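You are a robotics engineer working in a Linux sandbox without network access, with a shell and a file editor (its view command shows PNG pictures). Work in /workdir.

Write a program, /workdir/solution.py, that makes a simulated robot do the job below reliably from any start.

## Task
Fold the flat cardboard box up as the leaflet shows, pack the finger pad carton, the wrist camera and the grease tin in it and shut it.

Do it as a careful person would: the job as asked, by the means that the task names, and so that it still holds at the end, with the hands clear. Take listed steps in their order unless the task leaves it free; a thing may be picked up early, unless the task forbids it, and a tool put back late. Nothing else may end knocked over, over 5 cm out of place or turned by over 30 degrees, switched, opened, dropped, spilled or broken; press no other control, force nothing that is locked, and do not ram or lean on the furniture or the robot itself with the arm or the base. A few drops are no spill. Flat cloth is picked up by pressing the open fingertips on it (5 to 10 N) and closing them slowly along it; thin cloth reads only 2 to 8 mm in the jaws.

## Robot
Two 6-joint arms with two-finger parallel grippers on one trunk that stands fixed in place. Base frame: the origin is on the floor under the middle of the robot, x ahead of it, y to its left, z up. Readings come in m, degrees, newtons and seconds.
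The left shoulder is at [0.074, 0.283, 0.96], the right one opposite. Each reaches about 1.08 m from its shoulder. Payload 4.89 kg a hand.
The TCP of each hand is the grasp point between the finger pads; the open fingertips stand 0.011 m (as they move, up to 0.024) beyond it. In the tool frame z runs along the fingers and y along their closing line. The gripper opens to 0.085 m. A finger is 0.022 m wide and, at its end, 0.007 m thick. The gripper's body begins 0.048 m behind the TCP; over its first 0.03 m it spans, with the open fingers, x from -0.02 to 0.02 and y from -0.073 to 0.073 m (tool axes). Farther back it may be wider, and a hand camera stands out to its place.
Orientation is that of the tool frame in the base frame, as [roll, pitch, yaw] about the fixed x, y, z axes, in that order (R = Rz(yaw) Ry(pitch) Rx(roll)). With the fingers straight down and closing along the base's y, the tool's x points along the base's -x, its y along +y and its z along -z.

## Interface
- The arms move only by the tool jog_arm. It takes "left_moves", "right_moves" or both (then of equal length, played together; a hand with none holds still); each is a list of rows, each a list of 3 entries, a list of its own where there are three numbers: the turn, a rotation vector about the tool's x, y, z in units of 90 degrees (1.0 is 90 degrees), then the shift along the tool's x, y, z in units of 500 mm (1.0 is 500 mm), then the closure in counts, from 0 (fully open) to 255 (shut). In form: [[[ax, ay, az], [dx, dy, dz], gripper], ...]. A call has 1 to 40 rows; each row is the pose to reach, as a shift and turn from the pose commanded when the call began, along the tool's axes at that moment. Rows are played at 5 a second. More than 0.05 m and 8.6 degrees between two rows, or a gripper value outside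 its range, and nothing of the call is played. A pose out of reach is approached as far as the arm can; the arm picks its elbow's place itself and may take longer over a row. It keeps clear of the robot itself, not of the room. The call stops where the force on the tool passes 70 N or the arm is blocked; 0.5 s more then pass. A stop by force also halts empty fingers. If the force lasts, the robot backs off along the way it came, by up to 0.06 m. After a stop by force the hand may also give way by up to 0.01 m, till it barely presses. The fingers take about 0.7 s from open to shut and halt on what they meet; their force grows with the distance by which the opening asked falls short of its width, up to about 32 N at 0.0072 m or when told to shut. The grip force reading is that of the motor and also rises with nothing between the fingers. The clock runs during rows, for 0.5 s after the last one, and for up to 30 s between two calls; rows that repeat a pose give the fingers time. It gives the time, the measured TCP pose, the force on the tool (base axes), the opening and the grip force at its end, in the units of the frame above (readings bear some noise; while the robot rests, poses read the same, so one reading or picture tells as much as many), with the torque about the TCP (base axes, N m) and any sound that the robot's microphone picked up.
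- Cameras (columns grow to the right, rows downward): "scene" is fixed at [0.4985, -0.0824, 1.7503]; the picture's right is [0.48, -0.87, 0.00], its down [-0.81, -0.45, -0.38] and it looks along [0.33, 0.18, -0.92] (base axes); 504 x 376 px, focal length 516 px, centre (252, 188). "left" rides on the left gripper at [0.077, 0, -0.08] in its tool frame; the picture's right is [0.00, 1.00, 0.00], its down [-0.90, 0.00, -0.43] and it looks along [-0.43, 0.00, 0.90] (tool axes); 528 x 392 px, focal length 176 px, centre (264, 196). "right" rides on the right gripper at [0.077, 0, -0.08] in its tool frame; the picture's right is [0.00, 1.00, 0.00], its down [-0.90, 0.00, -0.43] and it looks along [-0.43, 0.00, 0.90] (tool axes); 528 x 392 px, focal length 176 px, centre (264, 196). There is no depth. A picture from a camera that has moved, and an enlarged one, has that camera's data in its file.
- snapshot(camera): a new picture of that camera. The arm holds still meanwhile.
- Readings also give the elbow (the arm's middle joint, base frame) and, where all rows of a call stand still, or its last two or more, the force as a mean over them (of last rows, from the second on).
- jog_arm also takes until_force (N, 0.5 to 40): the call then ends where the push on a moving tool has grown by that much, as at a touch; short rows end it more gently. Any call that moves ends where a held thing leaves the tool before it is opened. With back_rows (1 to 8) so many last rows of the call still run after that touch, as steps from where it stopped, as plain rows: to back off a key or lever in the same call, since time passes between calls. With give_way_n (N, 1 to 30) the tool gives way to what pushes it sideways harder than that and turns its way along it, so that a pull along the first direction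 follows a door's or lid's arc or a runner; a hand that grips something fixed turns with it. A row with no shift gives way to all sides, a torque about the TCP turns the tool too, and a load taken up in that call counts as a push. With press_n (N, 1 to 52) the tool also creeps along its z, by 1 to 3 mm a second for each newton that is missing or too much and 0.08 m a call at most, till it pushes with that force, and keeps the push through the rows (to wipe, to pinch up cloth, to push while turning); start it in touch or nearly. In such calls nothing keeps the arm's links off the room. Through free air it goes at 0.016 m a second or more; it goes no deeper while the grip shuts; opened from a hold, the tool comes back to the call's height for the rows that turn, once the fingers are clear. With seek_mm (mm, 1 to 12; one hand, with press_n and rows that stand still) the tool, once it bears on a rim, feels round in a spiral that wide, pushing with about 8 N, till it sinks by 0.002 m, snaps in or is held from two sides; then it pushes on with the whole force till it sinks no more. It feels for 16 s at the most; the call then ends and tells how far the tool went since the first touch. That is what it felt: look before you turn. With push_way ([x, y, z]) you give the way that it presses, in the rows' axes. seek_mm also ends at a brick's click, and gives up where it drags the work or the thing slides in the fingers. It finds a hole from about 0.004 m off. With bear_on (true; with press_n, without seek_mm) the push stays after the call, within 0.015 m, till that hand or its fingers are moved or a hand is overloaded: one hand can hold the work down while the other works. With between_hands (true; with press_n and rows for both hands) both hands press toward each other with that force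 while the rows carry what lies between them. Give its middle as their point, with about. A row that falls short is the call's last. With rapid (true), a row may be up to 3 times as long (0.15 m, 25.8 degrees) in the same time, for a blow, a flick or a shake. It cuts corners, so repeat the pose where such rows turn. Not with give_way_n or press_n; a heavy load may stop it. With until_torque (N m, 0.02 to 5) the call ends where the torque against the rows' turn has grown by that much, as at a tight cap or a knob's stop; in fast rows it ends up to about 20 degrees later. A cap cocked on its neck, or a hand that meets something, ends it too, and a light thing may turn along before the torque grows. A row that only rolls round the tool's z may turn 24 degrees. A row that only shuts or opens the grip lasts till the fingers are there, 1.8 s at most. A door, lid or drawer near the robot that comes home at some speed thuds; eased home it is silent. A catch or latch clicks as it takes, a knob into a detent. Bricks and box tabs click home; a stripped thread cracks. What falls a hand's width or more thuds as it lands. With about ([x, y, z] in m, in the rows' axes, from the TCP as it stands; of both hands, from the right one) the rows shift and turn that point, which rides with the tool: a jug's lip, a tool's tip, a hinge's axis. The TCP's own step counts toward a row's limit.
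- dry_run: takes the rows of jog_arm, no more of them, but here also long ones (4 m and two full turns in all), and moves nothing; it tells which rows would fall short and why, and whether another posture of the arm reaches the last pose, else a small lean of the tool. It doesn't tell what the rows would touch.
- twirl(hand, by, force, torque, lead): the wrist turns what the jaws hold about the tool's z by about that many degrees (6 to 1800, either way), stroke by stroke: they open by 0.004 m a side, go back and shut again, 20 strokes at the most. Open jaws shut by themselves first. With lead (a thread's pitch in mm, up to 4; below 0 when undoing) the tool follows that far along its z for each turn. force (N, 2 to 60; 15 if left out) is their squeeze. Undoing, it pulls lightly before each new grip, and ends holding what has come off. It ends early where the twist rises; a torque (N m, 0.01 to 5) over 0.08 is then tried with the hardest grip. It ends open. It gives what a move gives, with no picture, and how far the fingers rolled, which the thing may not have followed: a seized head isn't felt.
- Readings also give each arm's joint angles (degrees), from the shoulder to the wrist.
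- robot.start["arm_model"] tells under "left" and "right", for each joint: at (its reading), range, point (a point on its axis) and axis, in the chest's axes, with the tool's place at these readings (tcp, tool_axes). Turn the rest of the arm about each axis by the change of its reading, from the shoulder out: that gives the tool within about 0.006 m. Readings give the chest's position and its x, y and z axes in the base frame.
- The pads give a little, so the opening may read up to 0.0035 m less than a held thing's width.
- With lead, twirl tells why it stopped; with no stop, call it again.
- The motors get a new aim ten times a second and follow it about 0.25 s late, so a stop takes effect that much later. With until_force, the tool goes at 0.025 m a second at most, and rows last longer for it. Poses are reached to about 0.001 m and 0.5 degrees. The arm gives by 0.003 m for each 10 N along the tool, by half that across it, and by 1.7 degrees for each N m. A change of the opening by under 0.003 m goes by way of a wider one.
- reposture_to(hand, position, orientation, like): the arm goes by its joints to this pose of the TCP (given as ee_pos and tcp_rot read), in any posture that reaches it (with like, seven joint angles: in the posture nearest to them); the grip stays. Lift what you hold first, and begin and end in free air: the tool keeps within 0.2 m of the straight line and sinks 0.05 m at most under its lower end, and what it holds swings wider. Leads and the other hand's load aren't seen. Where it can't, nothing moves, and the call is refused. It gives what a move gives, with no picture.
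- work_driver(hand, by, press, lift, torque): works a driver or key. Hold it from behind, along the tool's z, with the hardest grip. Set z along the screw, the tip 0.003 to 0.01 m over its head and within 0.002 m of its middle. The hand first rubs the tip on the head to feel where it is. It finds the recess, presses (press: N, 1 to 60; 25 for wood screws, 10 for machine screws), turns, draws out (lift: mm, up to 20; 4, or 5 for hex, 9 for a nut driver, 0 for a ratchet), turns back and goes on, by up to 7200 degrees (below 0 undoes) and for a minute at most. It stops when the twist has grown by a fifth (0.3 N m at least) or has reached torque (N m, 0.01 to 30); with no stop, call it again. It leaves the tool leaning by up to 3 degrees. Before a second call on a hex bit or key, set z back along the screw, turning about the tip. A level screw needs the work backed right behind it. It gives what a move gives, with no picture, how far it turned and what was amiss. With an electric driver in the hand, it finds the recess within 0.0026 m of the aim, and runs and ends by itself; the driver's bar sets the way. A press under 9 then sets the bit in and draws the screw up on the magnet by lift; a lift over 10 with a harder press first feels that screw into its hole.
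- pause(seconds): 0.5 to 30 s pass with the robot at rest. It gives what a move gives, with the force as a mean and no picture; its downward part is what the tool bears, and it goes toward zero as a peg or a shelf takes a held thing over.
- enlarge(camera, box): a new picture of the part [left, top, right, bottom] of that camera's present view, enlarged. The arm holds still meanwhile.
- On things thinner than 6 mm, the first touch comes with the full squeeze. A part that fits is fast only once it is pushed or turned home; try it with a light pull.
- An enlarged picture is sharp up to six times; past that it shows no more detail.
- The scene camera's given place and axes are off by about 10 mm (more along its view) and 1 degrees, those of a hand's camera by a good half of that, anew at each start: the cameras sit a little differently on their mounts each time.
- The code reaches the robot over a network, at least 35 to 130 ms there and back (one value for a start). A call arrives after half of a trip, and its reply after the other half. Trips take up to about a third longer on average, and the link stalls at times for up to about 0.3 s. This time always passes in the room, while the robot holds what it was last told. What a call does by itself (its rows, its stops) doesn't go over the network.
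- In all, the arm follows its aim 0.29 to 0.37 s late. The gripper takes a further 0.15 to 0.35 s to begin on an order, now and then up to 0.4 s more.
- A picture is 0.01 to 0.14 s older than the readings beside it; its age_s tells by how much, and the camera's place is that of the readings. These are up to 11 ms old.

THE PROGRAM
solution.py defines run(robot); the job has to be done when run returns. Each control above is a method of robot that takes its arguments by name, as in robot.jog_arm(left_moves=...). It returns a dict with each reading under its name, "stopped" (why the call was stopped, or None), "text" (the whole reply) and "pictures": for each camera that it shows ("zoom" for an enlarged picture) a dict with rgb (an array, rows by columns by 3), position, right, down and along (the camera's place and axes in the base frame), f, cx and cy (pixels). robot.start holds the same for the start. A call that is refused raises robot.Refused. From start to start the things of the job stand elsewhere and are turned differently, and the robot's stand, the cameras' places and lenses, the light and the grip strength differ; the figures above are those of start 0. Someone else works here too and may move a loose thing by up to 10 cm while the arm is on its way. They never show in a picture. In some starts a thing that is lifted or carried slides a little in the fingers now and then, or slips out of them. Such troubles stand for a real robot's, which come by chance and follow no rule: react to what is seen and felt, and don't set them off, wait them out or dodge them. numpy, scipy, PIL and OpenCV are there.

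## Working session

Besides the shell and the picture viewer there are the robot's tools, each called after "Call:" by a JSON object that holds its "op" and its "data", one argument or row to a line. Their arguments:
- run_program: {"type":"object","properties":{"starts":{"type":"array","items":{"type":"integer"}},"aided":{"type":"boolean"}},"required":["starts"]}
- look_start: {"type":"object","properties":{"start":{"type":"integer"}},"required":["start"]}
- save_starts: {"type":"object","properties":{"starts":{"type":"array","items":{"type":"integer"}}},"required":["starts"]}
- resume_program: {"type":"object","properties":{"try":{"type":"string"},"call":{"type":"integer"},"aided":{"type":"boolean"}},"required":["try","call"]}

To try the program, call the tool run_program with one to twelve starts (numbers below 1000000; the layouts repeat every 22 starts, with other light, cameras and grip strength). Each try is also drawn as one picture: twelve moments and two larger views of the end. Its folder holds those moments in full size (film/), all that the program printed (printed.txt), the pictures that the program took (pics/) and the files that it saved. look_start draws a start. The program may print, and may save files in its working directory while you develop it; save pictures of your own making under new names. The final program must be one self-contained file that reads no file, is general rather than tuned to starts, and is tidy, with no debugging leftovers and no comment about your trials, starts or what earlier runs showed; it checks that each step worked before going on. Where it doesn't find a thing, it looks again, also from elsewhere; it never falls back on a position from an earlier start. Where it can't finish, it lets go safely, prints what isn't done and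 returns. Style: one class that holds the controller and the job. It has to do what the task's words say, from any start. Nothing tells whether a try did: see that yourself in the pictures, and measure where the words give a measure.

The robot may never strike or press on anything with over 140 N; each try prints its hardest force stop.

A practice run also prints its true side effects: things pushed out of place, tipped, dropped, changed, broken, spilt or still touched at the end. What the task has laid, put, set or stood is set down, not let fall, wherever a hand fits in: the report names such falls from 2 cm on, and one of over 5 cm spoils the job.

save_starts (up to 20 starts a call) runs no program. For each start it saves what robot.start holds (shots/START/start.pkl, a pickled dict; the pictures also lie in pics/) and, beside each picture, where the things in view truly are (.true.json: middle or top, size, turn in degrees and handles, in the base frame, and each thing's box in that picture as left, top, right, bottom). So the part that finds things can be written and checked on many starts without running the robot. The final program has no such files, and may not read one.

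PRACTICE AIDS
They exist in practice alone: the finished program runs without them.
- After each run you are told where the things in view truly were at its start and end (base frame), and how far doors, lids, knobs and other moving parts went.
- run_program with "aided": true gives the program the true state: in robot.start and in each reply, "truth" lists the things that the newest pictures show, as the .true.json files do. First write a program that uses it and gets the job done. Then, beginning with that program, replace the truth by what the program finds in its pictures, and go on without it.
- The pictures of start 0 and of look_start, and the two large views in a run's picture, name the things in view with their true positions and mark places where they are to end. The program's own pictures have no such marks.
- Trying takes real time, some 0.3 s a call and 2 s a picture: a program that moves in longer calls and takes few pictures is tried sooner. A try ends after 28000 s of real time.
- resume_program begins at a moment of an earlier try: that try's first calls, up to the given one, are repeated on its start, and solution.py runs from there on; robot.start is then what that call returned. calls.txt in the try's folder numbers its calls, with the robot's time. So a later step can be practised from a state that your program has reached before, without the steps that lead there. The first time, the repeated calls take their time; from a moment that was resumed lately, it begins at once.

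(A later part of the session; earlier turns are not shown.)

```bash
cd /workdir && sed -n 900,1320p solution.py
```

```text
            signs = np.array([(-1, -1, 0), (1, -1, 0), (1, 1, 0), (-1, 1, 0)])
            return rim(signs * (length / 2 + margin, width / 2 + margin, 0), 0.01)[0]

        soft = cv2.GaussianBlur(body, (0, 0), 1.5)
        clues = [(plan, tint, np.zeros((1, 3))), (plan, soft, np.r_[ring(-0.001), ring(-0.004), ring(-0.01)]),
                 (plan, -soft, np.r_[ring(0.002), ring(0.005), ring(0.011)])]
        place, _ = best_place(clues, np.append(middle, 0), (span, span, 90 * (length > width)), (0.012, 0.012, 30))
        checks = (tint, np.zeros((1, 3))), (2 * body, ring(-0.007)), (-2 * body, ring(0.01))
        return place, min(sample(image, project(plan, carry(lying(place), points))).mean() for image, points in checks)

    def track_things(self, views, middle=None, span=0.13):
        """Notes anew where the things to pack lie, as far as the views show them."""
        for name, known in self.things.items():
            if known is not None or middle is not None:
                place, quality = self.search_thing(views, name, middle if known is None else known[:2], span)
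                if quality > 0.45:
                    self.things[name] = place

    def map_room(self, without=None):
        """The distance to the nearest obstacle from each cell and level; one thing may be left out."""
        heights, known = self.clutter.copy(), [self.easel]
        for name, place in self.things.items():
            if place is not None:
                local = carry(np.linalg.inv(lying(place)), GRID)
                beyond = (abs(local) - np.array(THINGS[name][0]) / 2)[..., :2].max(-1)
                heights[beyond < 0.01] = 0
                known.append(0.02 * (beyond < 0) * (name != without))
        if self.ball is not None:
            out = np.linalg.norm(GRID - self.ball, axis=-1)
            known += [DISH[1] * (out < DISH[0]), (BALL[1] + np.sqrt(abs(BALL[0] ** 2 - out ** 2))) * (out < BALL[0])]
        heights = np.maximum.reduce([heights] + known)
        levels = np.arange(0, 0.42, LEVEL, dtype=np.float32)
        self.room = np.ones((len(levels),) + heights.shape, np.float32)
        for level in levels[levels < heights.max()]:
            flat = cv2.distanceTransform(np.uint8(heights <= level), cv2.DIST_L2, 5) * np.float32(CELL)
            above = np.maximum(levels - level - LEVEL, 0)[:, None, None]
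            np.minimum(self.room, flat ** 2 + above ** 2, out=self.room)
        self.room = np.sqrt(self.room)

    def room_at(self, points):
        level = np.clip(np.rint((points[..., 2] - TABLE) / LEVEL).astype(int), 0, len(self.room) - 1)
        return self.room[(level, *self.cells(points))]

    def measure_creases(self, views, names):
        """Finds the angles of creases that best explain the card in the views; the expected ones if they don't tell."""
        evidence = [(2 * view['card'] - 1) * view['clear'] for view in views]

        def score(bends):
            shown = sum((silhouette(view, self.place, bends) * card).sum() for view, card in zip(views, evidence))
            return shown - 0.6 * sum(abs(bends[name] - self.bends[name]) for name in names)

        options = itertools.product(range(-40, 125, 8), repeat=len(names))
        self.bends = max(({**self.bends, **dict(zip(names, angles))} for angles in options), key=score)

    def viewpoint(self, hand, target, distance, leans, wish):
        """Takes a hand's camera to look at `target`, turned as nearly as `wish` (a score of rotations) has it."""
        ways = [swing(X, Y, angle) for angle in range(0, 360, 20)]
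        rotations = np.array([tool(side, lean, way)
                              for lean in leans for way in (ways if lean else [X]) for side in ways])
        poses = np.array([pose(target - rotation @ (0.077, 0, distance - 0.08), rotation) for rotation in rotations])
        margins = self.free_margin(hand, poses, 0.0)
        for index in np.argsort(-wish(rotations) - 60 * np.minimum(margins, 0.03))[:40:4]:
            if margins[index] > 0.01 and (route := self.route(hand, self.aim[hand], poses[index], least=0.004)):
                self.move(hand, [(frame, 0.0) for frame in route + route[-1:]])
                return True
        return False

    def stand_back(self, hand, aside=20):
        """Takes a hand back toward its own side, to where it sees the whole box."""
        frame = lying(self.place)
        target = carry(frame, [0.03 * Y])[0]
        home = unit((ARM_BASE[hand] - target) * (1, 1, 0))
        home = turn(Z, -aside if hand == 'left' else aside) @ home

        def wish(rotations):
            return -2 * rotations[:, :, 2] @ home + 0.3 * rotations[:, :, 0] @ home

        if hand in self.astray and (self.viewpoint(hand, target, 0.5, (30, 42), wish)
                                    or self.viewpoint(hand, target, 0.56, (0, 15, 30), wish)):
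            self.astray.remove(hand)

    def overview(self, aside=20):
        """Stands both hands back and takes a picture with each camera."""
        for hand in self.astray:
            self.lift_clear(hand)
        for hand in self.astray * 2:
            self.stand_back(hand, aside)
        return [self.photograph(camera) for camera in self.mounts]

    def find_blank(self):
        """Finds the flat blank; if it doesn't show, the hands rise and spread to look from elsewhere."""
        for spread in (0, 0.1, 0.1, -0.35):
            for hand in HANDS:
                goal = pose(spread * np.sign(ARM_BASE[hand][1]) * Y) @ self.aim[hand]
                goal[2, 3] = max(goal[2, 3], TABLE + (0.32 if spread else 0))
                if spread:
                    self.move(hand, [(pose(Z * (goal - self.aim[hand])[2, 3]) @ self.aim[hand], WIDE), (goal, WIDE)])
            self.place, self.mounts = None, {camera: np.zeros(6) for camera in self.mounts}
            views = [self.photograph(camera) for camera in self.mounts]
            self.place = self.search_box(views, (0.65, 0, 0), (0.4, 0.6, 180))
            for view in views:
                self.sort_colours(view)
            self.place, _, share = self.fit_box(views, self.place, (14, 8, 4, 3), calibrate=True)
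            if share > 0.7:
                return views
        raise RuntimeError('the flat box is not to be found')

    def map_all(self, views):
        self.map_table(views)
        for view in views:
            self.sort_colours(view)
        self.map_easel(views)
        self.ball = None
        self.map_clutter(views)
        self.things = dict.fromkeys(THINGS)
        self.track_things(views, carry(lying(self.place), [-0.35 * Y])[0, :2], 0.4)
        self.map_room()

    def survey(self):
        """Maps the work place, and calibrates the cameras on the flat blank by seeing it from several sides."""
        for _ in range(3):
            self.map_all(self.find_blank())
            frame, views = lying(self.place), self.overview()
            for hand in HANDS:
                for y, distance, side in ((0.07, 0.36, -X), (0.07, 0.25, Y), (0.07, 0.33, X), (-0.12, 0.3, -Y)):
                    way = frame[:3, :3] @ side
                    if self.viewpoint(hand, carry(frame, [y * Y])[0], distance, (0, 15, 30),
                                      lambda rotations: rotations[:, :, 0] @ way - 2 * rotations[:, 2, 2]):
                        views.append(self.photograph(hand))
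                self.stand_back(hand)
            self.place, _, share = self.fit_box(views, self.place, (14, 8, 4, 3, 3), calibrate=True)
            if share > 0.9:
                self.map_all(views)
                return
        raise RuntimeError('the cameras do not agree on where the box is')

    def recognise(self, views, span, together):
        """Measures the box within `span` of its place, and its worked creases, the first so many `together`.

        Tells whether that explains the views."""
        if span:
            self.place = self.search_box(views, self.place, (span, span, 300 * span))
        self.measure_creases(views, self.worked[:together])
        self.place = self.fit_box(views, self.place, (8,))[0]
        for name in self.worked + self.worked[:-1]:
            self.measure_creases(views, [name])
        self.place, self.bends, share = self.fit_box(views, self.place, (6, 3))
        return share > 0.65

    def look(self):
        """Measures the box and all around it. If it is not as expected, it is searched for, at last from elsewhere."""
        expected = self.place, self.bends
        for aside in (20, 45, 0):
            views = self.overview(aside)
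            for span, together in ((0, 0), (0, 2), (0.16, 0), (0.3, 2)):
                if self.recognise(views, span, together):
                    self.worked = []
                    self.map_clutter(views)
                    self.track_things(views)
                    self.map_room()
                    return
                self.place, self.bends = expected
            self.worked += [name for name in self.bends if not self.is_locked(name) and name not in self.worked]
            self.astray = list(HANDS)
        raise RuntimeError('the box does not look as it should')

    def look_closely(self):
        """Measures the box once more with both hands at it."""
        place, _, share = self.fit_box([self.photograph(hand) for hand in HANDS], self.place, (10, 4, 3))
        if share < 0.5 or np.abs((place - self.place) / (0.012, 0.012, 4)).max() > 1:
            raise RuntimeError('the box has moved')
        self.place = place

    # ------------------------------------------------------------ making room

    def rate(self, ways, places):
        """For each place of the box, the margin of the roomiest way (ample ones rate alike) and that way's number."""
        frames, known = lying(places), {}
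        best, chosen = np.full(len(places), -0.03), np.zeros(len(places), int)

        def posed(hand, waypoint):
            key = hand, waypoint[0].tobytes(), waypoint[1]
            if key not in known:
                margin, (centres, radii) = self.margin(hand, frames @ waypoint[0], waypoint[1])
                known[key] = margin, np.float32(centres), np.float32(radii)
            return known[key]

        for number, (_, phases) in enumerate(ways):
            margin = np.full(len(places), AMPLE)
            for waypoints, hand in itertools.product(phases, HANDS):
                for waypoint in waypoints[hand]:
                    margin = np.minimum(margin, posed(hand, waypoint)[0])
            for waypoints in phases:
                if 'backed' in waypoints:
                    margin = np.minimum(margin, inset(self.table, carry(frames, [waypoints['backed']])[:, 0]) - 0.02)
                for left, right in itertools.product(waypoints['left'], waypoints['right']):
                    better = margin > best + 0.002
                    if better.any():
                        (_, centres, radii), (_, others, other_radii) = posed('left', left), posed('right', right)
                        between = gap(centres[better], radii, others[better], other_radii)
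                        margin[better] = np.minimum(margin[better], between)
            better = margin > best + 0.002
            best[better], chosen[better] = margin[better], number
        return best, chosen

    def standing(self, places):
        """How well the box stands at places: its distance from obstacles, and from tipping off the table."""
        frames = lying(places)
        clear = self.room_at(carry(frames, panel_points(self.bends, 0.02))).min(-1)
        bearing = [(x, y, 0) for x in (-0.07, 0.07) for y in (-0.07, 0.07)] + [(0, -0.12, 0), (0, 0.2, 0)]
        return clear, inset(self.table, carry(frames, bearing)).min(-1)

    def make_room(self, steps):
        """Gives a way not yet tried for the first step. If the step lacks room, or has failed twice where the box
        lies, the box is slid to where it has room, and as many of the later steps as can be. A box with things in it
        is not slid, so packing needs room for all."""
        ways, needed = steps[0].ways, len(steps) if len(steps) <= len(THINGS) + 2 else 1
        elsewhere = needed == 1 and self.tries[steps[0].name] in (3, 5, 7)
        for _ in range(3):
            now = min(self.rate(step.ways, [self.place])[0][0] for step in steps[:needed])
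            if self.packed or now > 0.004 and not elsewhere:
                break
            if not self.slide_for(steps, needed, min(now + 0.004, 0.009), 0.05 * elsewhere):
                break
            elsewhere = False
            self.look()
        (margin,), (chosen,) = self.rate(ways, [self.place])
        if margin < -0.008:
            raise RuntimeError('there is no room for it')
        return ways.pop(chosen)[0]

    def slide_for(self, steps, needed, least_margin, least_shift):
        """Slides the box to a place with room for the first `needed` steps; tells whether there is one.

        The flat blank can only be pressed and drawn along, which does not turn it."""
        sides = [name for name in ('near side', 'far side') if self.is_bent(name, 60)]
        offsets = np.arange(-0.3, 0.31, 0.02)
        shifts = lattice(offsets, offsets, np.arange(-48, 49, 8) if sides else [0])
        lengths = np.linalg.norm(shifts[:, :2], axis=1)
        places = self.place + shifts[(lengths >= least_shift) & (lengths < 0.3)]
        places = places[inset(self.table, places) > 0.08]
        clear_now, borne_now = self.standing([self.place])
        for t in (1, 0.15, 0.3, 0.5, 0.75):
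            clear, borne = self.standing(self.place + t * (places - self.place))
            places = places[(clear >= min(0.015, clear_now[0] - 0.005 + 0.02 * t))
                            & (borne >= min(0, borne_now[0] + 0.02 * t))]
        effort = np.linalg.norm((places - self.place) * (1, 1, 0.003), axis=1)
        margins, served = np.full(len(places), AMPLE), np.zeros(len(places))
        alive = np.arange(len(places))
        for number, step in enumerate(steps):
            margin = self.rate(step.ways, places[alive])[0]
            keep = margin > (least_margin if number < needed else 0.008)
            alive, margin = alive[keep], margin[keep]
            margins[alive], served[alive] = np.minimum(margins[alive], margin), number + 1
            alive = alive[margins[alive] > 0.008] if number >= needed - 1 else alive
            if not len(alive):
                break
        slides = self.slide_ways(sides)
        order = np.argsort(effort - 0.1 * served - 15 * margins)
        for place in places[order[served[order] >= needed][:60]]:
            track = np.linspace(self.place, place, 9)
            room = [self.free_margin(hand, pose(rise * Z) @ lying(track) @ frame, width, False).min()
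                    for hand, _, (frame, width) in slides for rise in (0, 0.08)]
            room = np.reshape(room, (-1, 2)).min(1)
            if max(room) > 0.005:
                self.slide(*slides[np.argmax(np.minimum(room, AMPLE))], track)
                return True
        return False

    def slide_ways(self, sides):
        """Ways to take hold of the box (hand, side, waypoint): by one of the standing `sides`, else on its floor."""
        spots = [(name, PANELS[name][2] * 0.0925 + 0.03 * Z, (-Y, Y)) for name in sides]
        spots = spots or [(None, CARD * Z, (-X, Y, X, -Y))]
        points = panel_points(self.bends)
        return [(hand, side, waypoint) for lean in (0, -15, 15, -28) for side, spot, cameras in spots for hand in HANDS
                for waypoint in clear_of(points, [tip(spot, tool(camera, lean, camera), 0.056) for camera in cameras])]

    def slide(self, hand, side, waypoint, track):
        """Takes the box along a track of places, gripping a side or else pressing the open fingertips on it."""
        if side:
            self.hover(hand, waypoint, 0.05)
            if self.follow(hand, [waypoint], until_force=4):
                raise RuntimeError('the fingers came down on the box')
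            self.grip(hand, 0.0)
            self.expect({side: max(self.bends[side], 82)})
        else:
            self.touch(hand, waypoint)
            self.press(hand, 10)
        held = np.linalg.inv(lying(self.place)) @ self.aim[hand]
        pressing = {} if side else {'press_n': 10, 'push_way': (-held[2, :3]).tolist()}
        with self.opening_after(hand, waypoint[1]):
            self.move(hand, [(frame @ held, self.width[hand]) for frame in lying(track[1:])], 0.012, **pressing)
        self.place, self.astray = track[-1], [hand, OTHER[hand]]

    # ------------------------------------------------------------ folding

    @staticmethod
    def holds(point, away, *states):
        """Poses for holding the box down at a point, leaning `away`, clear of the card in all its `states`."""
        points = np.concatenate([panel_points(bends) for bends in states])
        leans = [(lean, turn(Z, angle) @ away) for lean in (15, 28) for angle in (0, 45, -45, 90, -90)]
        return clear_of(points, [tip(np.append(point, CARD), tool(turn(Z, angle) @ way, lean, way))
                                 for angle in (0, 90, -90) for lean, way in leans])

    def is_bent(self, name, least):
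        return self.bends.get(name, 0) >= least

    def expect(self, bends):
        """Notes where creases that are being worked should come to rest; the next look measures them."""
        self.bends.update(bends)
        self.worked = [name for name in bends if not self.is_locked(name)]

    def crease_step(self, name, before, along, hold_at, farthest, rests):
        """Lifts a flat panel by its edge and bends it to `farthest`, from where the card springs back to `rests`."""
        _, hinge, outward, corners = PANELS[name]
        length = ((corners - hinge) @ outward).max()
        holds = self.holds(hold_at, -outward, before, {**before, name: 90}, {**before, name: farthest})
        ways = []
        for side in (outward, -outward):
            edge = Edge(hinge + along, outward, length, tool(side))
            sweep = sweep_path(edge, farthest)
            keys = [at_edge(edge, 0.013), sweep[len(sweep) // 4], sweep[len(sweep) // 2 + 3]]
            ways += [(partial(self.crease, hand, hold, edge, sweep, name, rests),
                      [phase(hand, keys, hold, backed=(*hold_at, 0))])
                     for hold in holds for hand in HANDS]
        return Step(f'folding the {name}', ways, lambda: self.is_bent(name, rests[name] - 20) or self.is_raised())

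    def crease(self, hand, hold, edge, sweep, name, rests):
        self.hold(OTHER[hand], hold, 40)
        self.bends = {name: angle for name, angle in self.bends.items() if name not in ('back wall', 'lid')}
        if self.is_bent(name, 15):
            self.hover(hand, sweep[0], 0)
        else:
            self.lift_edge(hand, edge, name, 56)
        self.expect(rests)
        self.follow(hand, sweep)

    def lift_edge(self, hand, edge, name, angle):
        """Pushes a fingertip against the edge of a flat panel, and carries it up by friction."""
        self.hover(hand, at_edge(edge, 0.008), 0.035)
        self.follow(hand, [at_edge(edge, 0.008, height=0.005)] * 2)
        height, bite = 0.0006, 0.005  # if the finger does not feel the table, it may still have to pass over its edge
        if self.follow(hand, [at_edge(edge, 0.008, height=-0.0015)], 0.001, until_force=3):
            height = self.tcp(hand)[2, 3] - finger_reach(0) - TABLE - 0.0006
            if height > 0.0012:
                raise RuntimeError('the finger came down on the card')
        else:
            self.follow(hand, [at_edge(edge, 0.01, height=0.003), at_edge(edge, 0.008, height=height)])
        self.expect({name: 0.4 * angle})
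        self.follow(hand, [at_edge(edge, -bite, height=height)], 0.003)
        lack = 10 - self.force(hand) @ edge.outward
        if lack > 1.5:
            bite += min(lack / 2700, 0.004)
            self.follow(hand, [at_edge(edge, -bite, height=height)], 0.003)
        arc = [at_edge(edge, -bite, a, height) for a in range(2, angle + 1, 2)]
        self.follow(hand, arc[:28])
        caught = self.force(hand) @ edge.outward > 2.5
        away = at_edge(edge, 0.013, height=(edge.length - bite) * np.sin(np.radians(angle)))
        self.follow(hand, arc[28:] + [away], 0.008)
        if not caught:
            raise RuntimeError('the edge slipped off the finger')

    def ear_step(self, side, end, before):
        """Turns an ear in, round the end of its upright side."""
        name, sx, sy = f'{side} {end} ear', SIDES[side], ENDS[end]
        holds = self.holds((0, -sy * 0.05), -sy * Y, before, {**before, name: 150})
        ways = []
        for lean, camera in itertools.product((10, 20), (sy * Y, sx * X, -sx * X, -sy * Y)):
            path = ear_path(sx, sy, tool(camera, lean, sy * Y))
            ways += [(partial(self.fold_ear, hand, hold, path, name), [phase(hand, path[:37:12], hold)])
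                     for hold in holds for hand in HANDS]
        return Step(f'folding the {name}', ways, partial(self.is_bent, name, 52))

    def fold_ear(self, hand, hold, path, name):
        self.hold(OTHER[hand], hold, 25)
        self.hover(hand, path[0], 0.06)
        if self.follow(hand, path[:1], 0.01, until_force=5):
            raise RuntimeError('the finger came down on the ear')
        side = PANELS[name][0]
        self.expect({side: self.bends[side], name: 83})
        self.follow(hand, path[1:], 0.02)

    def square_step(self, side, before):
        """Pushes a side upright again that has leant out while its ears were turned in."""
        name, outward = f'{side} side', SIDES[side] * X
        ways = []
        for way, camera in itertools.product((-Y, Y), (outward, -outward)):
            rotation = tool(camera, 12, way)
            path = [tip(outward * x + 0.035 * (way + Z), rotation, lead=-outward) for x in (0.128, 0.091, 0.125)]
            holds = self.holds((-0.02 * outward - 0.01 * way)[:2], -unit(outward + way), before)
            ways += [(partial(self.square, hand, hold, path, name), [phase(hand, path[:2], hold)])
                     for hold in holds for hand in HANDS]
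        title = f'squaring the {name}'
        return Step(title, ways, lambda: self.is_bent(name, 79 - 2 * self.tries[title]))

    def square(self, hand, hold, path, name):
        self.hold(OTHER[hand], hold, 30)
        self.hover(hand, path[0], 0.04)
        self.expect({name: 82})
        self.follow(hand, path, 0.005)

    def front_step(self, before):
        """Raises the front wall, rolls its inner half over the ears and presses its tabs into the floor's slots."""
        holds = self.holds((0, 0.04), Y, before)
        ways = []
        for sx, camera in itertools.product((-1, 1), (-Y, Y)):
            edge = Edge(-0.143 * Y + CARD / 2 * Z, -Y, 0.0535, tool(camera))
            stretched, _, pinching = paths = roll_paths(sx)
            keys = [at_edge(edge, 0.013), shifted(stretched[0], 0.05 * Z)]
            keys += [stretched[k] for k in (0, 30, -7)] + pinching[-1:]
            pinch = tip((sx * 0.05, -0.0833, 0.02), tool(sx * X, 12, sx * X), 0.011)
            lean_to = unit(15 * Y - 12 * sx * X)
            for lean, press_camera in itertools.product((19, 28), (Y, -sx * X)):
                press = tip((-sx * 0.045, -0.081, WALL), tool(press_camera, lean, lean_to))
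                ways += [(partial(self.roll_front, hand, hold, edge, paths, pinch, press),
                          [phase(hand, keys, hold), phase(OTHER[hand], [press], pinch)])
                         for hold in holds for hand in HANDS]
        return Step('rolling the front wall', ways, partial(self.is_locked, 'front wall'))

    def roll_front(self, hand, hold, edge, paths, pinch, press):
        stretched, curled, pinching = paths
```

```bash
cd /workdir && sed -n 1320,1729p solution.py
```

```text
        stretched, curled, pinching = paths
        roll = curled if self.is_bent('front wall', 35) and self.is_bent('inner wall', 50) else stretched
        self.hold(OTHER[hand], hold, 35)
        if not (self.is_bent('front wall', 15) or self.is_bent('inner wall', 20)):
            self.lift_edge(hand, edge, 'inner wall', 75)
        self.hover(hand, roll[0], 0)
        self.expect({'front wall': 52, 'inner wall': 67, 'wall top': 30})
        self.follow(hand, roll, 0.015)
        with self.opening_after(hand, 0.03):
            for waypoint in pinching:
                self.follow(hand, [waypoint] * 3)
            self.follow(hand, [(pinching[-1][0], 0.03), (pinch[0], 0.03)])
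            self.seat_tabs(hand, press)
        self.press_wall(OTHER[hand], press, (35, 52))  # the tabs go home only under a harder press, unpinched
        self.expect(TRAY)

    def seat_tabs(self, hand, press):
        """One hand pinches the rolled wall ever more tightly, and the other presses on it till the tabs click in."""
        other, self.heard = OTHER[hand], ''
        self.grip(hand, 0.009)
        self.move(other, [(pose(0.075 * Z) @ self.aim[other], 0.0)], 0.02)
        self.travel(other, *self.placed([shifted(press, 0.018 * Z)]))
        for width, forces in ((0.009, (20, 32)), (0.0055, (30, 46)), (0.0, (35, 52))):
            if self.heard.count('click') < 2:
                self.grip(hand, width)
                self.press_wall(other, press, forces)
        if 'click' not in self.heard:
            raise RuntimeError('the tabs did not click into their slots')

    def press_wall(self, hand, waypoint, forces):
        if self.follow(hand, [shifted(waypoint, -0.006 * Z)], 0.002, until_force=5):
            for force in forces:
                self.press(hand, force)
        self.follow(hand, [shifted(waypoint, 0.028 * Z)])

    def raise_step(self, before):
        """Takes the lid by its flap and swings it up, which creases the back wall."""
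        holds = self.holds((0, -0.03), -Y, before)
        ways = []
        for camera in (X, -X):
            path = raise_path(camera)
            ways += [(partial(self.raise_lid, hand, hold, path), [phase(hand, [path[k] for k in (0, 6, 22, 38)], hold)])
                     for hold in holds for hand in HANDS]
        return Step('raising the lid', ways, self.is_raised)

    def is_raised(self):
        return self.lid_angle() > 20

    def lid_angle(self):
        """How far the lid's end stands raised, seen from the foot of the back wall."""
        _, y, z = carry(panel_frames(self.bends)['lid'], [PANELS['flap'][1]])[0] - PANELS['back wall'][1]
        return np.degrees(np.arctan2(z, y))

    def raise_lid(self, hand, hold, path):
        self.hold(OTHER[hand], hold, 30)
        self.hover(hand, path[0], 0.05)
        with self.opening_after(hand, 0.05):
            self.follow(hand, path[:7] + path[6:7] * 4, 0.015)
            if self.reading[f'{hand}_grip_force'] < 5 or self.reading[f'{hand}_opening'] > 0.012:
                raise RuntimeError('the flap is not between the fingers')
            self.expect({'back wall': 24, 'lid': 12, 'flap': 48})
            self.follow(hand, path[7:], 0.02)
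        self.move(hand, [(self.aim[hand] @ pose(-0.06 * Z), 0.05)], 0.02)

    # ------------------------------------------------------------ packing

    def pack_step(self, name):
        place = self.things[name]
        hand = nearer_hand(self.table.mean(0) if place is None else lying(place)[:3, 3])
        keys = [[tip(0.03 * way + 0.005 * Z, tool(side), 0.05) for way in (X, -X, Y, -Y)] for side in (-X, Y, -Y, X)]
        ways = [(partial(self.pack, name), [phase(hand, waypoints)]) for waypoints in keys] * TRIES
        return Step(f'packing the {name}', ways, lambda: name in self.packed)

    def hunt(self, name):
        """Looks for a thing from above the box and from all along the table, till it is found."""
        strip = np.linspace(self.table[[0, 3]].mean(0), self.table[[1, 2]].mean(0), 7)[1:-1]
        box, front = carry(lying(self.place), [0 * Y, -0.3 * Y])
        for target in sorted([box, *strip], key=lambda target: np.linalg.norm(target - front)):
            hand = nearer_hand(target)
            self.park(OTHER[hand])
            if self.viewpoint(hand, target, 0.33, (0, 15, 30), lambda rotations: -rotations[:, 2, 2]):
                views = [self.photograph(hand), self.photograph('scene')]
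                place, quality = self.search_thing(views, name, target[:2], 0.33)
                if quality > 0.45:
                    self.things[name] = place
                    return
        raise RuntimeError(f'the {name} is not to be found')

    def grasps(self, name, box):
        """The grasps (hand, waypoint, lean, the thing's size along and across the jaws) that have room, the best first.

        After failures their order is shuffled more and more, so that the same grasp is not tried forever."""
        length, width, _ = THINGS[name][0]
        frame = lying(self.things[name])
        around = carry(np.linalg.inv(frame) @ lying(self.place), box)
        failures = self.tries[f'packing the {name}'] - 1
        chance, options = np.random.default_rng(failures), []
        headings = range(0, 360, 15 if length == width else 90)
        for hand, heading, lean in itertools.product(HANDS, headings, range(-48, 41, 8)):
            span, across = (length, width) if heading % 180 else (width, length)
            grasp, opening = grasp_pose(swing(X, Y, heading), lean, span), min(span + 0.024, WIDE)
            poses = frame @ np.array([grasp @ pose(-back * Z) for back in (0, 0.035, 0.07)] + [pose(0.085 * Z) @ grasp])
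            margin = self.margin(hand, poses, opening)[0].min()
            if margin > -0.004 and (margin := min(margin, hand_gap(around, (grasp, opening), 0), 0.008)) > -0.006:
                cost = abs(lean) / 100 + 8 * (span - width) - 100 * margin + 0.02 * (hand != nearer_hand(frame[:3, 3]))
                options.append((cost + chance.normal(0, 0.02 * failures), hand, (grasp, opening), lean, span, across))
        return [option[1:] for option in sorted(options, key=lambda option: option[0])]

    def plan_carry(self, name):
        """How to take a thing to the box or, if the hand must lean far to reach it, first to a nearer spot.

        None if no hand can grip it where it lies."""
        self.map_room(without=name)
        box = panel_points(self.bends, 0.008)
        options = self.grasps(name, box)
        upright = [option for option in options if abs(option[2]) <= 24]
        for direct, choice in ((True, upright[:8]), (False, options[:8])):
            for hand, waypoint, lean, span, across in choice:
                grasp, opening = waypoint
                load = Load(span, carry(np.linalg.inv(grasp), thing_points(name)))
                if direct:
                    drop = self.plan_drop(hand, lean, span, across, box)
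                else:
                    drop = self.plan_fetch(hand, waypoint, name)
                if drop is not None and self.route(hand, pose(0.02 * Z) @ lying(self.things[name]) @ grasp,
                                                   pose(0.08 * Z) @ lying(self.place) @ drop, load=load):
                    return Carry(hand, grasp, opening, load, drop, direct)
        return None

    def plan_drop(self, hand, lean, span, across, box):
        """The TCP's pose for setting a thing down on the box's floor, as far into a corner as the fingers fit."""
        taken = [lattice(*np.linspace(low, high, 7).T, [0.012, 0.022]) for low, high in self.packed.values()]
        obstacles = np.concatenate([box[box[:, 2] > 0.01]] + taken)
        best, best_score = None, -np.inf
        for side in (X, -X, Y, -Y):
            half = (abs(side) * across + abs(np.cross(side, Z)) * span)[:2] / 2
            for spot in lattice(np.arange(-0.048, 0.049, 0.008), np.arange(-0.044, 0.053, 0.008)):
                low, high = spot - half, spot + half
                if abs(spot).sum() + 0.03 < best_score or (low < FLOOR_ROOM[0]).any() or (high > FLOOR_ROOM[1]).any():
                    continue
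                if any(np.maximum(low - other[1], other[0] - high).max() < 0.008 for other in self.packed.values()):
                    continue
                drop = pose(np.append(spot, CARD)) @ grasp_pose(side, lean, span)
                room = hand_gap(obstacles, (drop, span + 0.009), 0)
                margin = self.margin(hand, lying(self.place) @ np.array([drop, pose(0.085 * Z) @ drop]), span)[0].min()
                score = abs(spot).sum() + 10 * min(room, 0.001) + min(margin, 0.02)
                if room > -0.004 and margin > 0.004 and score > best_score:
                    best, best_score = drop, score
        return best

    def plan_fetch(self, hand, waypoint, name):
        """The TCP's pose, in the box's frame, for setting a thing down on the nearest free spot in easy reach."""
        grasp, opening = waypoint
        shifts = lattice(np.arange(-0.5, 0.5, 0.02), np.arange(-0.5, 0.5, 0.02), [0, -30, 30])
        frames = lying(self.things[name] + shifts[np.argsort(np.linalg.norm(shifts * (1, 1, 0.001), axis=1))][1:])
        spots, box = frames[:, :3, 3], carry(lying(self.place), panel_points(self.bends, 0.03))
        near = np.linalg.norm((spots - ARM_BASE[hand])[:, :2], axis=1) < 0.84
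        free = (self.room_at(spots) > 0.07) & (np.linalg.norm(spots[:, None] - box, axis=-1).min(1) > 0.08)
        for drop in frames[near & free & (inset(self.table, spots) > 0.06)] @ grasp:
            if self.free_margin(hand, np.array([drop, pose(0.085 * Z) @ drop]), opening).min() > 0.004:
                return np.linalg.inv(lying(self.place)) @ drop
        return None

    def drag_shifts(self, name):
        """The shifts along which a thing can be drawn, first those that bring it nearer and into the open."""
        frame, box = lying(self.things[name]), carry(lying(self.place), panel_points(self.bends, 0.02))
        outline = carry(frame, thing_points(name)[::2])
        lengths = 0.03, 0.05, 0.07, 0.1, 0.14, 0.18, 0.24
        shifts = np.array([swing(X, Y, angle) * length for angle in range(0, 360, 15) for length in lengths])
        swept = outline + shifts[:, None, None] * np.linspace(0.1, 1, 12)[:, None, None]
        clear = self.room_at(swept).min((1, 2)) >= min(0.004, self.room_at(outline).min())
        off_box = np.linalg.norm(swept[:, -1, :, None] - box, axis=-1).min((1, 2)) > 0.03
        shifts = shifts[clear & off_box & (inset(self.table, swept).min((1, 2)) > 0.005)]
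        goals = frame[:3, 3] + shifts
        reach = np.min([np.linalg.norm(goals - base, axis=1) for base in ARM_BASE.values()], axis=0)
        costs = np.maximum(reach, 0.9) - np.minimum(self.room_at(goals), 0.08) + 0.05 * np.linalg.norm(shifts, axis=1)
        return shifts[np.argsort(costs)]

    def plan_drag(self, name):
        """A hand, its TCP's pose with the shut fingertips on a thing's top, and the shift along which to draw it."""
        length, width, height = THINGS[name][0]
        shifts, spots = self.drag_shifts(name)[:40], [height * Z]
        if length > width:
            spots += list(lattice((-1, 1), (-1, 0, 1), [1]) * (length / 2 - 0.014, width / 2 - 0.014, height))
        ways = [swing(X, Y, angle) for angle in range(0, 360, 15)]
        for spot in carry(lying(self.things[name]), spots):
            poses = np.array([tip(spot, tool(turn(Z, angle) @ way, lean, way), lead=way * lean)[0]
                              for lean in range(0, 61, 6) for way in ways for angle in (90, -90, 180, 0)])
            room = {hand: np.minimum(*[self.free_margin(hand, pose(rise * Z) @ poses, 0.0) for rise in (0, 0.04)])
                    for hand in HANDS}
            for shift, hand in itertools.product(shifts, HANDS):
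                if len(free := poses[room[hand] > -0.002]):
                    margins = np.min([self.free_margin(hand, pose(t * shift) @ free, 0.0)
                                      for t in np.linspace(0, 1, 5)], axis=0)
                    if margins.max() > -0.002:
                        return hand, free[np.argmax(np.minimum(margins, 0.008))], shift
        raise RuntimeError(f'no hand can get at the {name}')

    def drag(self, name):
        """Draws a thing that cannot be gripped where it lies to a better spot, with the fingertips on its top."""
        hand, frame, shift = self.plan_drag(name)
        above, planned = pose(0.04 * Z) @ frame, self.things[name]
        self.park(OTHER[hand])
        self.travel(hand, (above, 0.0))
        if abs(above[2, 1]) < 0.3 and self.margin(hand, above, WIDE)[0] > -0.002:
            self.grip(hand, WIDE)  # lets the camera see between the fingers
        self.spot_thing(hand, name)
        self.grip(hand, 0.0)
        moved = (self.things[name] - planned) * (1, 1, 0)
        if np.linalg.norm(moved) > 0.008:
            return
        if not self.move(hand, [(pose(moved - 0.012 * Z) @ frame, 0.0)], 0.003, until_force=2):
            self.things[name] = None
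            raise RuntimeError(f'the fingers did not find the {name}')
        start = self.aim[hand]
        rows = [(start, 0.0)] * 4 + [(pose(t * shift) @ start, 0.0) for t in (0.01, 0.03, 0.06, 0.1, 1)]
        self.move(hand, rows, 0.008, press_n=5, push_way=(-start[2, :3]).tolist())
        self.move(hand, [(pose(0.06 * Z) @ self.aim[hand], 0.0)], 0.01)
        self.things[name] = planned + 0.7 * shift
        self.spot_thing(hand, name)

    def spot_thing(self, hand, name):
        """Notes where a hand's camera sees a thing near its noted place, and tells whether it does."""
        place, quality = self.search_thing([self.photograph(hand)], name, self.things[name][:2], 0.13)
        if quality > 0.4:
            self.things[name] = place
        return quality > 0.4

    def pack(self, name):
        """Picks a thing up and sets it down where planned or, if that fails on the way, back where it lay."""
        if (plan := self.approach(name)) is None:
            if not self.note_packed(name):
                self.drag(name)
            return
        hand, place = plan.hand, self.things[name]
        frame = lying(place) @ pose(Z * CARD * self.is_inside(place)) @ plan.grasp
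        self.move(hand, [(frame @ pose(-0.04 * Z), plan.opening)], 0.01)
        if self.move(hand, [(frame, plan.opening)], 0.005, until_force=6):
            raise RuntimeError(f'the fingers came down on the {name}')
        self.grip(hand, 0.0)
        self.check_held(hand, name, plan.opening)
        self.move(hand, [(pose(0.02 * Z) @ frame, 0.0)], 0.008)
        self.check_held(hand, name, plan.opening)
        self.things[name] = None
        try:
            self.travel(hand, *self.placed([(pose(0.08 * Z) @ plan.drop, 0.0)]), plan.load)
            self.check_held(hand, name, plan.opening)
            if plan.direct:
                self.look_closely()
            if self.follow(hand, [(pose(0.012 * Z) @ plan.drop, 0.0)], 0.01, until_force=5):
                raise RuntimeError(f'the {name} met something on its way down')
        except RuntimeError:
            if self.is_holding(hand):
                self.lift_clear(hand)
                self.travel(hand, (pose(0.02 * Z) @ frame, 0.0), plan.load)
                self.set_down(hand, name, frame)
                self.things[name] = place
            raise
        frame = lying(self.place) @ plan.drop
        self.set_down(hand, name, frame)
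        place, quality = self.search_thing([self.photograph(hand)], name, frame[:2, 3], 0.03)
        self.things[name] = place if quality > 0.25 else place_of(frame @ np.linalg.inv(plan.grasp))
        self.note_packed(name)

    def note_packed(self, name):
        """Counts a thing as packed, and tells so, if it lies on the box's floor clear of the wings and flap."""
        length, width, _ = THINGS[name][0]
        frame = np.linalg.inv(lying(self.place)) @ lying(self.things[name])
        half = abs(frame[:2, :2]) @ (length / 2, width / 2) if length > width else width / 2
        low, high = frame[:2, 3] - half, frame[:2, 3] + half
        if (low > FLOOR_ROOM[0] - 0.007).all() and (high < FLOOR_ROOM[1] + 0.007).all():
            self.packed[name] = low, high
            del self.things[name]
        return name in self.packed

    def approach(self, name):
        """Takes the open hand over a thing, following it if it was moved. Gives the plan for carrying it, if any."""
        if self.things[name] is None:
            self.hunt(name)
        for hand in self.astray + list(HANDS):
            self.park(hand)
        length, width, _ = THINGS[name][0]
        for _ in range(4):
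            if (plan := self.plan_carry(name)) is None:
                return None
            hand, planned = plan.hand, self.things[name]
            self.park(OTHER[hand])
            self.travel(hand, (lying(planned) @ plan.grasp @ pose(-0.07 * Z), plan.opening))
            if not self.spot_thing(hand, name):
                self.things[name] = None
                raise RuntimeError(f'the {name} is not where it was')
            place = self.things[name]
            place[2] = planned[2] + ((place[2] - planned[2] + 90) % 180 - 90) * (length > width)
            if np.abs((place - planned) / (0.012, 0.012, 12)).max() < 1:
                return plan
        raise RuntimeError(f'the {name} does not stay where it is')

    def set_down(self, hand, name, frame):
        """Lowers what a hand holds till it bears, near the TCP pose `frame`, lets go and rises."""
        self.move(hand, [(pose(-0.004 * Z) @ frame, 0.0)], 0.002, until_force=3)
        self.check_held(hand, name, 0.03)
        self.grip(hand, self.reading[f'{hand}_opening'] + 0.01)
        self.move(hand, [(pose(0.085 * Z) @ self.aim[hand], self.width[hand])], 0.015)
        self.grip(hand, WIDE)

    def is_inside(self, place):
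        return inset(PANELS['floor'][3], carry(np.linalg.inv(lying(self.place)), [lying(place)[:3, 3]]))[0] > 0.015

    def is_holding(self, hand):
        return self.width[hand] == 0 and self.reading[f'{hand}_opening'] > 0.012

    def check_held(self, hand, name, width):
        if not self.is_holding(hand):
            self.grip(hand, width)
            raise RuntimeError(f'the {name} is not between the fingers')

    # ------------------------------------------------------------ shutting

    def shut_step(self):
        """One hand swings the lid over and backs the box; the other tucks the flap in and presses the lid home."""
        ways = []
        for first_lean, front_camera, camera, lean in itertools.product((25, 16), (-Y, -X, X), (X, -X), (35, 45)):
            swinging, bring_over, lower = shut_paths(camera, first_lean)
            keys = [shifted(swinging(28), 0.06 * Y + 0.07 * Z)]
            keys += [swinging(angle) for angle in (28, 55, 95)] + bring_over[13::12]
            hold = tip((0, -0.083, WALL), tool(front_camera, lean, -Y))
            tuck = partial(tip, rotation=tool(front_camera, 15, -Y), lead=Y)
            tucking = [tuck((0, -0.13, 0.05)), tuck((0, -0.055, 0.06))]
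            ways += [(partial(self.shut, hand, hold, tuck, swinging, bring_over, lower),
                      [phase(hand, keys, hold)] + [phase(OTHER[hand], tucking, back) for back in lower[::15]])
                     for hand in HANDS]
        return Step('shutting the lid', ways, self.is_shut)

    def shut(self, hand, hold, tuck, swinging, bring_over, lower):
        other, first = OTHER[hand], min(self.lid_angle() - 1, 93)
        behind = shifted(swinging(first), 0.022 * Y - 0.008 * Z)
        self.hold(other, hold, 10)
        self.hover(hand, shifted(behind, 0.038 * Y), 0.08)
        if self.follow(hand, [behind], 0.02, until_force=5):
            raise RuntimeError('the hand came down on the lid')
        self.expect({'back wall': 55, 'lid': 50, 'flap': 55})
        self.follow(hand, [swinging(angle) for angle in np.arange(first, 96, 2.5)] + bring_over, 0.02)
        self.follow(other, [shifted(hold, 0.008 * Z), shifted(hold, 0.01 * Z - 0.02 * Y), tuck((0, -0.135, 0.06))])
        self.follow(hand, lower[:1], 0.003)
        self.follow(other, [tuck((0, -0.115, 0.035))])
        self.follow(other, [tuck((0, -0.089, 0.035))], 0.004)
        self.follow(other, [tuck((0, -0.125, 0.045)), tuck((0, -0.12, 0.1))])
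        self.follow(other, [tuck((0, y, z)) for y, z in ((-0.095, 0.088), (-0.086, 0.076), (-0.072, 0.062))], 0.004)
        self.follow(hand, lower[1:])
        self.follow(other, [tuck((0, y, z)) for y, z in ((-0.09, 0.064), (-0.09, 0.1), (-0.055, 0.1))])
        caught = self.follow(other, [tuck((0, -0.058, WALL + 0.003))], 0.003, until_force=20)
        self.move(hand, [(self.aim[hand] @ pose(-0.05 * Z), WIDE)], 0.01)
        if caught:
            raise RuntimeError('the lid does not go down')
        self.bends.update(SHUT)
        self.worked = ['back wall', 'lid', 'flap']

    def is_shut(self):
        return self.is_bent('lid', 174 - self.bends.get('back wall', 0))

    # ------------------------------------------------------------ the job

    def steps(self):
        """The leaflet's steps, each planned for the shape that the box has by then."""
        steps, bends = [], {}
        for side, sx in SIDES.items():
            rests = {f'{side} side': 82, f'{side} front ear': -34, f'{side} back ear': -34}
            steps.append(self.crease_step(f'{side} side', bends, 0 * Y, (-sx * 0.035, 0), 172, rests))
            bends = {**bends, **rests}
        for end, side in itertools.product(ENDS, SIDES):
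            steps.append(self.ear_step(side, end, bends))
            bends = {**bends, f'{side} {end} ear': 83}
        steps += [self.square_step(side, bends) for side in SIDES] + [self.front_step(bends)]
        bends = {**bends, **TRAY}
        for side, sx in SIDES.items():
            rests = {f'{side} wing': 90}
            steps.append(self.crease_step(f'{side} wing', bends, 0.237 * Y, (-sx * 0.03, 0.225), 176, rests))
            bends = {**bends, **rests}
        steps.append(self.crease_step('flap', bends, 0 * X, (0, 0.21), 116, {'flap': 59}))
        steps.append(self.raise_step({**bends, 'flap': 59}))
        return steps + [self.pack_step(name) for name in THINGS] + [self.shut_step()]

    def attempt(self, steps):
        """Tries the first of the steps, and looks what has come of it."""
        name = steps[0].name
        if self.tries[name] == TRIES:
            raise RuntimeError(f'{name} fails again and again')
        self.tries[name] += 1
        try:
            self.make_room(steps)()
        except (RuntimeError, self.robot.Refused) as error:
            print(f'{name}: {error}')
        self.look()

    def run(self):
        undone = [Step('folding, packing and shutting the box', [], None)]
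        try:
            self.survey()
            steps = self.steps()
            while undone := [step for step in steps if not step.done()]:
                self.attempt(undone)
            print('The box is folded, packed and shut.')
        except (RuntimeError, self.robot.Refused) as error:
            print(f'Stopped: {error}. Not done: ' + ', '.join(step.name for step in undone))
            for hand in self.astray:
                self.lift_clear(hand)


def run(robot):
    BoxPacker(robot).run()
```

Call:
{"op": "run_program", "data": {
  "starts": [220,221,222,223,224,225,226,233,238,240,241,231],
  "aided": false
}}

```text
start 220: the program ran to its end; ended at 1203 s after 548 calls; force stops 0; side effects: none; picture: runs/042_start220/film.png
truly, at the start (base frame, m): flat cardboard box middle [0.761, 0.127, 0.741], turned 29.0 degrees; finger pad carton middle [1.01, 0.1, 0.75], turned 165.0 degrees; flat cardboard box inside top [0.761, 0.128, 0.743], turned 29.0 degrees; wrist camera middle [1.053, -0.234, 0.749], turned -40.0 degrees; grease tin middle [0.874, -0.104, 0.749], turned -3.0 degrees; flat cardboard box lid middle [0.653, 0.32, 0.741], turned to 0.0 degrees (shut 90.0, open 0.0); flat cardboard box back wall middle [0.706, 0.226, 0.741], turned to -0.0 degrees (shut 90.0, open 0.0); flat cardboard box right lid wing middle [0.745, 0.376, 0.741], turned to 0.0 degrees (shut 90.0, open 0.0); flat cardboard box left lid wing middle [0.557, 0.27, 0.741], turned to 0.0 degrees (shut 90.0, open 0.0); flat cardboard box right back ear middle [0.809, 0.283, 0.741], turned to 0.0 degrees (shut 90.0, open 0.0); flat cardboard box lid flap middle [0.602, 0.41, 0.741], turned to 0.0 degrees (shut 90.0, open 0.0); flat cardboard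 box left back ear middle [0.603, 0.167, 0.741], turned to 0.0 degrees (shut 90.0, open 0.0); flat cardboard box left front ear middle [0.714, -0.029, 0.741], turned to -0.0 degrees (shut 90.0, open 0.0); flat cardboard box right side middle [0.864, 0.185, 0.741], turned to 0.0 degrees (shut 90.0, open 0.0); flat cardboard box left side middle [0.659, 0.069, 0.741], turned to 0.0 degrees (shut 90.0, open 0.0); flat cardboard box inner wall middle [0.846, -0.023, 0.741], turned to -0.0 degrees (shut 90.0, open 0.0)
truly, at the end (base frame, m): flat cardboard box left lid wing middle [0.604, 0.084, 0.773], turned to 88.0 degrees (shut 90.0, open 0.0); flat cardboard box left side middle [0.603, 0.079, 0.768], turned to 89.4 degrees (shut 90.0, open 0.0); flat cardboard box wall top middle [0.723, 0.048, 0.795], turned to 88.4 degrees (shut 90.0, open 0.0); flat cardboard box lid middle [0.68, 0.128, 0.793], turned to 93.2 degrees (shut 90.0, open 0.0); flat cardboard box back wall middle [0.643, 0.199, 0.768], turned to 87.7 degrees (shut 90.0, open 0.0); flat cardboard box lid flap middle [0.719, 0.055, 0.77], turned to 86.5 degrees (shut 90.0, open 0.0); flat cardboard box inner wall middle [0.721, 0.051, 0.769], turned to 90.8 degrees (shut 90.0, open 0.0); flat cardboard box front wall middle [0.724, 0.045, 0.768], turned to 89.5 degrees (shut 90.0, open 0.0); flat cardboard box right side middle [0.765, 0.165, 0.768], turned to 89.4 degrees (shut 90.0, open 0.0)
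truly, parts that move: flat cardboard box lid turns from 90 (shut) to 0 (open) degrees: 0 at the start, -0.9 to 93.2 on the way, 93.2 at the end; flat cardboard box back wall turns from 90 (shut) to 0 (open) degrees: -0 at the start, -2 to 90.5 on the way, 87.7 at the end; flat cardboard box right lid wing turns from 90 (shut) to 0 (open) degrees: 0 at the start, 0 to 171.1 on the way, 88.6 at the end; flat cardboard box left lid wing turns from 90 (shut) to 0 (open) degrees: 0 at the start, 0 to 169.3 on the way, 88 at the end; flat cardboard box right back ear turns from 90 (shut) to 0 (open) degrees: 0 at the start, -36.5 to 133.2 on the way, 89.5 at the end; flat cardboard box lid flap turns from 90 (shut) to 0 (open) degrees: 0 at the start, 0 to 112.1 on the way, 86.5 at the end; flat cardboard box left back ear turns from 90 (shut) to 0 (open) degrees: 0 at the start, -51.7 to 134.2 on the way, 89.5 at the end; flat cardboard box left front ear turns from 90 (shut) to 0 (open) degrees: -0 at the start, -51.8 to 135.2 on the way, 89.6 at the end
packing the finger pad carton: the finger pad carton is not between the fingers
The box is folded, packed and shut.

start 221: the program ran to its end; ended at 1208 s after 521 calls; force stops 0; side effects: none; picture: runs/042_start221/film.png
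truly, at the start (base frame, m): flat cardboard box middle [0.792, 0.026, 0.741], turned 24.0 degrees; finger pad carton middle [0.979, -0.113, 0.75], turned 90.0 degrees; flat cardboard box inside top [0.791, 0.028, 0.743], turned 24.0 degrees; wrist camera middle [0.965, -0.254, 0.749], turned -67.0 degrees; grease tin middle [0.89, -0.212, 0.749], turned -41.0 degrees; flat cardboard box left lid wing middle [0.603, 0.188, 0.741], turned to 0.0 degrees (shut 90.0, open 0.0); flat cardboard box lid middle [0.702, 0.229, 0.741], turned to 0.0 degrees (shut 90.0, open 0.0); flat cardboard box lid flap middle [0.661, 0.323, 0.741], turned to 0.0 degrees (shut 90.0, open 0.0); flat cardboard box left back ear middle [0.638, 0.082, 0.741], turned to 0.0 degrees (shut 90.0, open 0.0); flat cardboard box back wall middle [0.746, 0.13, 0.741], turned to -0.0 degrees (shut 90.0, open 0.0); flat cardboard box right lid wing middle [0.8, 0.275, 0.741], turned to 0.0 degrees (shut 90.0, open 0.0); flat cardboard box right back ear middle [0.854, 0.177, 0.741], turned to 0.0 degrees (shut 90.0, open 0.0); flat cardboard box left side middle [0.684, -0.021, 0.741], turned to 0.0 degrees (shut 90.0, open 0.0); flat cardboard box left front ear middle [0.729, -0.124, 0.741], turned to -0.0 degrees (shut 90.0, open 0.0); flat cardboard box right side middle [0.9, 0.074, 0.741], turned to 0.0 degrees (shut 90.0, open 0.0)
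truly, at the end (base frame, m): flat cardboard box wall top middle [0.708, -0.033, 0.795], turned to 87.8 degrees (shut 90.0, open 0.0); flat cardboard box left lid wing middle [0.593, 0.013, 0.773], turned to 88.7 degrees (shut 90.0, open 0.0); flat cardboard box left side middle [0.591, 0.008, 0.768], turned to 89.4 degrees (shut 90.0, open 0.0); flat cardboard box lid middle [0.672, 0.05, 0.794], turned to 92.8 degrees (shut 90.0, open 0.0); flat cardboard box lid flap middle [0.704, -0.026, 0.771], turned to 86.9 degrees (shut 90.0, open 0.0); flat cardboard box inner wall middle [0.706, -0.03, 0.769], turned to 91.5 degrees (shut 90.0, open 0.0); flat cardboard box front wall middle [0.709, -0.036, 0.768], turned to 89.5 degrees (shut 90.0, open 0.0); flat cardboard box back wall middle [0.641, 0.124, 0.768], turned to 87.6 degrees (shut 90.0, open 0.0); flat cardboard box right side middle [0.76, 0.079, 0.768], turned to 89.4 degrees (shut 90.0, open 0.0)
truly, parts that move: flat cardboard box left lid wing turns from 90 (shut) to 0 (open) degrees: 0 at the start, 0 to 171.5 on the way, 88.7 at the end; flat cardboard box lid turns from 90 (shut) to 0 (open) degrees: 0 at the start, -0.7 to 92.8 on the way, 92.8 at the end; flat cardboard box lid flap turns from 90 (shut) to 0 (open) degrees: 0 at the start, 0 to 113.8 on the way, 86.9 at the end; flat cardboard box left back ear turns from 90 (shut) to 0 (open) degrees: 0 at the start, -48.6 to 133.2 on the way, 89.5 at the end; flat cardboard box back wall turns from 90 (shut) to 0 (open) degrees: -0 at the start, -1.8 to 90.5 on the way, 87.6 at the end; flat cardboard box right lid wing turns from 90 (shut) to 0 (open) degrees: 0 at the start, 0 to 172 on the way, 89 at the end; flat cardboard box right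 back ear turns from 90 (shut) to 0 (open) degrees: 0 at the start, -35.1 to 133.6 on the way, 89.6 at the end; flat cardboard box left side turns from 90 (shut) to 0 (open) degrees: 0 at the start, 0 to 153.3 on the way, 89.4 at the end
squaring the far side: the box has moved
The box is folded, packed and shut.

start 222: the program ran to its end; ended at 1201 s after 531 calls; force stops 0; side effects: none; picture: runs/042_start222/film.png
truly, at the start (base frame, m): flat cardboard box middle [0.758, 0.026, 0.741], turned 58.0 degrees; finger pad carton middle [0.856, -0.312, 0.75], turned 68.0 degrees; flat cardboard box inside top [0.756, 0.027, 0.743], turned 58.0 degrees; wrist camera middle [1.08, -0.182, 0.749], turned -78.0 degrees; grease tin middle [0.918, -0.237, 0.749], turned 24.0 degrees; flat cardboard box lid flap middle [0.481, 0.196, 0.741], turned to 0.0 degrees (shut 90.0, open 0.0); flat cardboard box lid middle [0.569, 0.142, 0.741], turned to 0.0 degrees (shut 90.0, open 0.0); flat cardboard box right lid wing middle [0.623, 0.235, 0.741], turned to 0.0 degrees (shut 90.0, open 0.0); flat cardboard box left lid wing middle [0.51, 0.052, 0.741], turned to 0.0 degrees (shut 90.0, open 0.0); flat cardboard box back wall middle [0.661, 0.085, 0.741], turned to -0.0 degrees (shut 90.0, open 0.0); flat cardboard box right back ear middle [0.724, 0.185, 0.741], turned to 0.0 degrees (shut 90.0, open 0.0); flat cardboard box left front ear middle [0.791, -0.134, 0.741], turned to -0.0 degrees (shut 90.0, open 0.0); flat cardboard box left back ear middle [0.6, -0.016, 0.741], turned to 0.0 degrees (shut 90.0, open 0.0); flat cardboard box left side middle [0.696, -0.075, 0.741], turned to 0.0 degrees (shut 90.0, open 0.0); box leaflet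 middle [0.871, 0.269, 0.873], turned -41.0 degrees; tennis ball middle [1.008, -0.313, 0.777], turned -37.0 degrees
truly, at the end (base frame, m): flat cardboard box left lid wing middle [0.561, -0.103, 0.773], turned to 88.3 degrees (shut 90.0, open 0.0); flat cardboard box left side middle [0.561, -0.108, 0.768], turned to 89.4 degrees (shut 90.0, open 0.0); flat cardboard box back wall middle [0.552, 0.018, 0.768], turned to 87.6 degrees (shut 90.0, open 0.0); flat cardboard box lid middle [0.614, -0.033, 0.794], turned to 92.9 degrees (shut 90.0, open 0.0); flat cardboard box wall top middle [0.684, -0.091, 0.795], turned to 89.2 degrees (shut 90.0, open 0.0); flat cardboard box lid flap middle [0.678, -0.086, 0.771], turned to 86.9 degrees (shut 90.0, open 0.0); flat cardboard box right lid wing middle [0.673, 0.032, 0.773], turned to 89.0 degrees (shut 90.0, open 0.0); flat cardboard box inner wall middle [0.681, -0.089, 0.769], turned to 90.1 degrees (shut 90.0, open 0.0); flat cardboard box front wall middle [0.687, -0.093, 0.768], turned to 89.5 degrees (shut 90.0, open 0.0); flat cardboard box right side middle [0.679, 0.033, 0.768], turned to 89.4 degrees (shut 90.0, open 0.0)
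truly, parts that move: flat cardboard box lid flap turns from 90 (shut) to 0 (open) degrees: 0 at the start, 0 to 111.6 on the way, 86.9 at the end; flat cardboard box lid turns from 90 (shut) to 0 (open) degrees: 0 at the start, -1.1 to 92.9 on the way, 92.9 at the end; flat cardboard box right lid wing turns from 90 (shut) to 0 (open) degrees: 0 at the start, 0 to 169.3 on the way, 89 at the end; flat cardboard box left lid wing turns from 90 (shut) to 0 (open) degrees: 0 at the start, -2.1 to 169.9 on the way, 88.3 at the end; flat cardboard box back wall turns from 90 (shut) to 0 (open) degrees: -0 at the start, -2.2 to 90.5 on the way, 87.6 at the end; flat cardboard box right back ear turns from 90 (shut) to 0 (open) degrees: 0 at the start, -39 to 134.8 on the way, 89.5 at the end; flat cardboard box left front ear turns from 90 (shut) to 0 (open) degrees: -0 at the start, -68.1 to 135 on the way, 89.6 at the end; flat cardboard box left back ear turns from 90 (shut) to 0 (open) degrees: 0 at the start, -68.1 to 131.2 on the way, 89.5 at the end
The box is folded, packed and shut.

start 223: the program ran to its end; ended at 1218 s after 519 calls; force stops 0; side effects: none; picture: runs/042_start223/film.png
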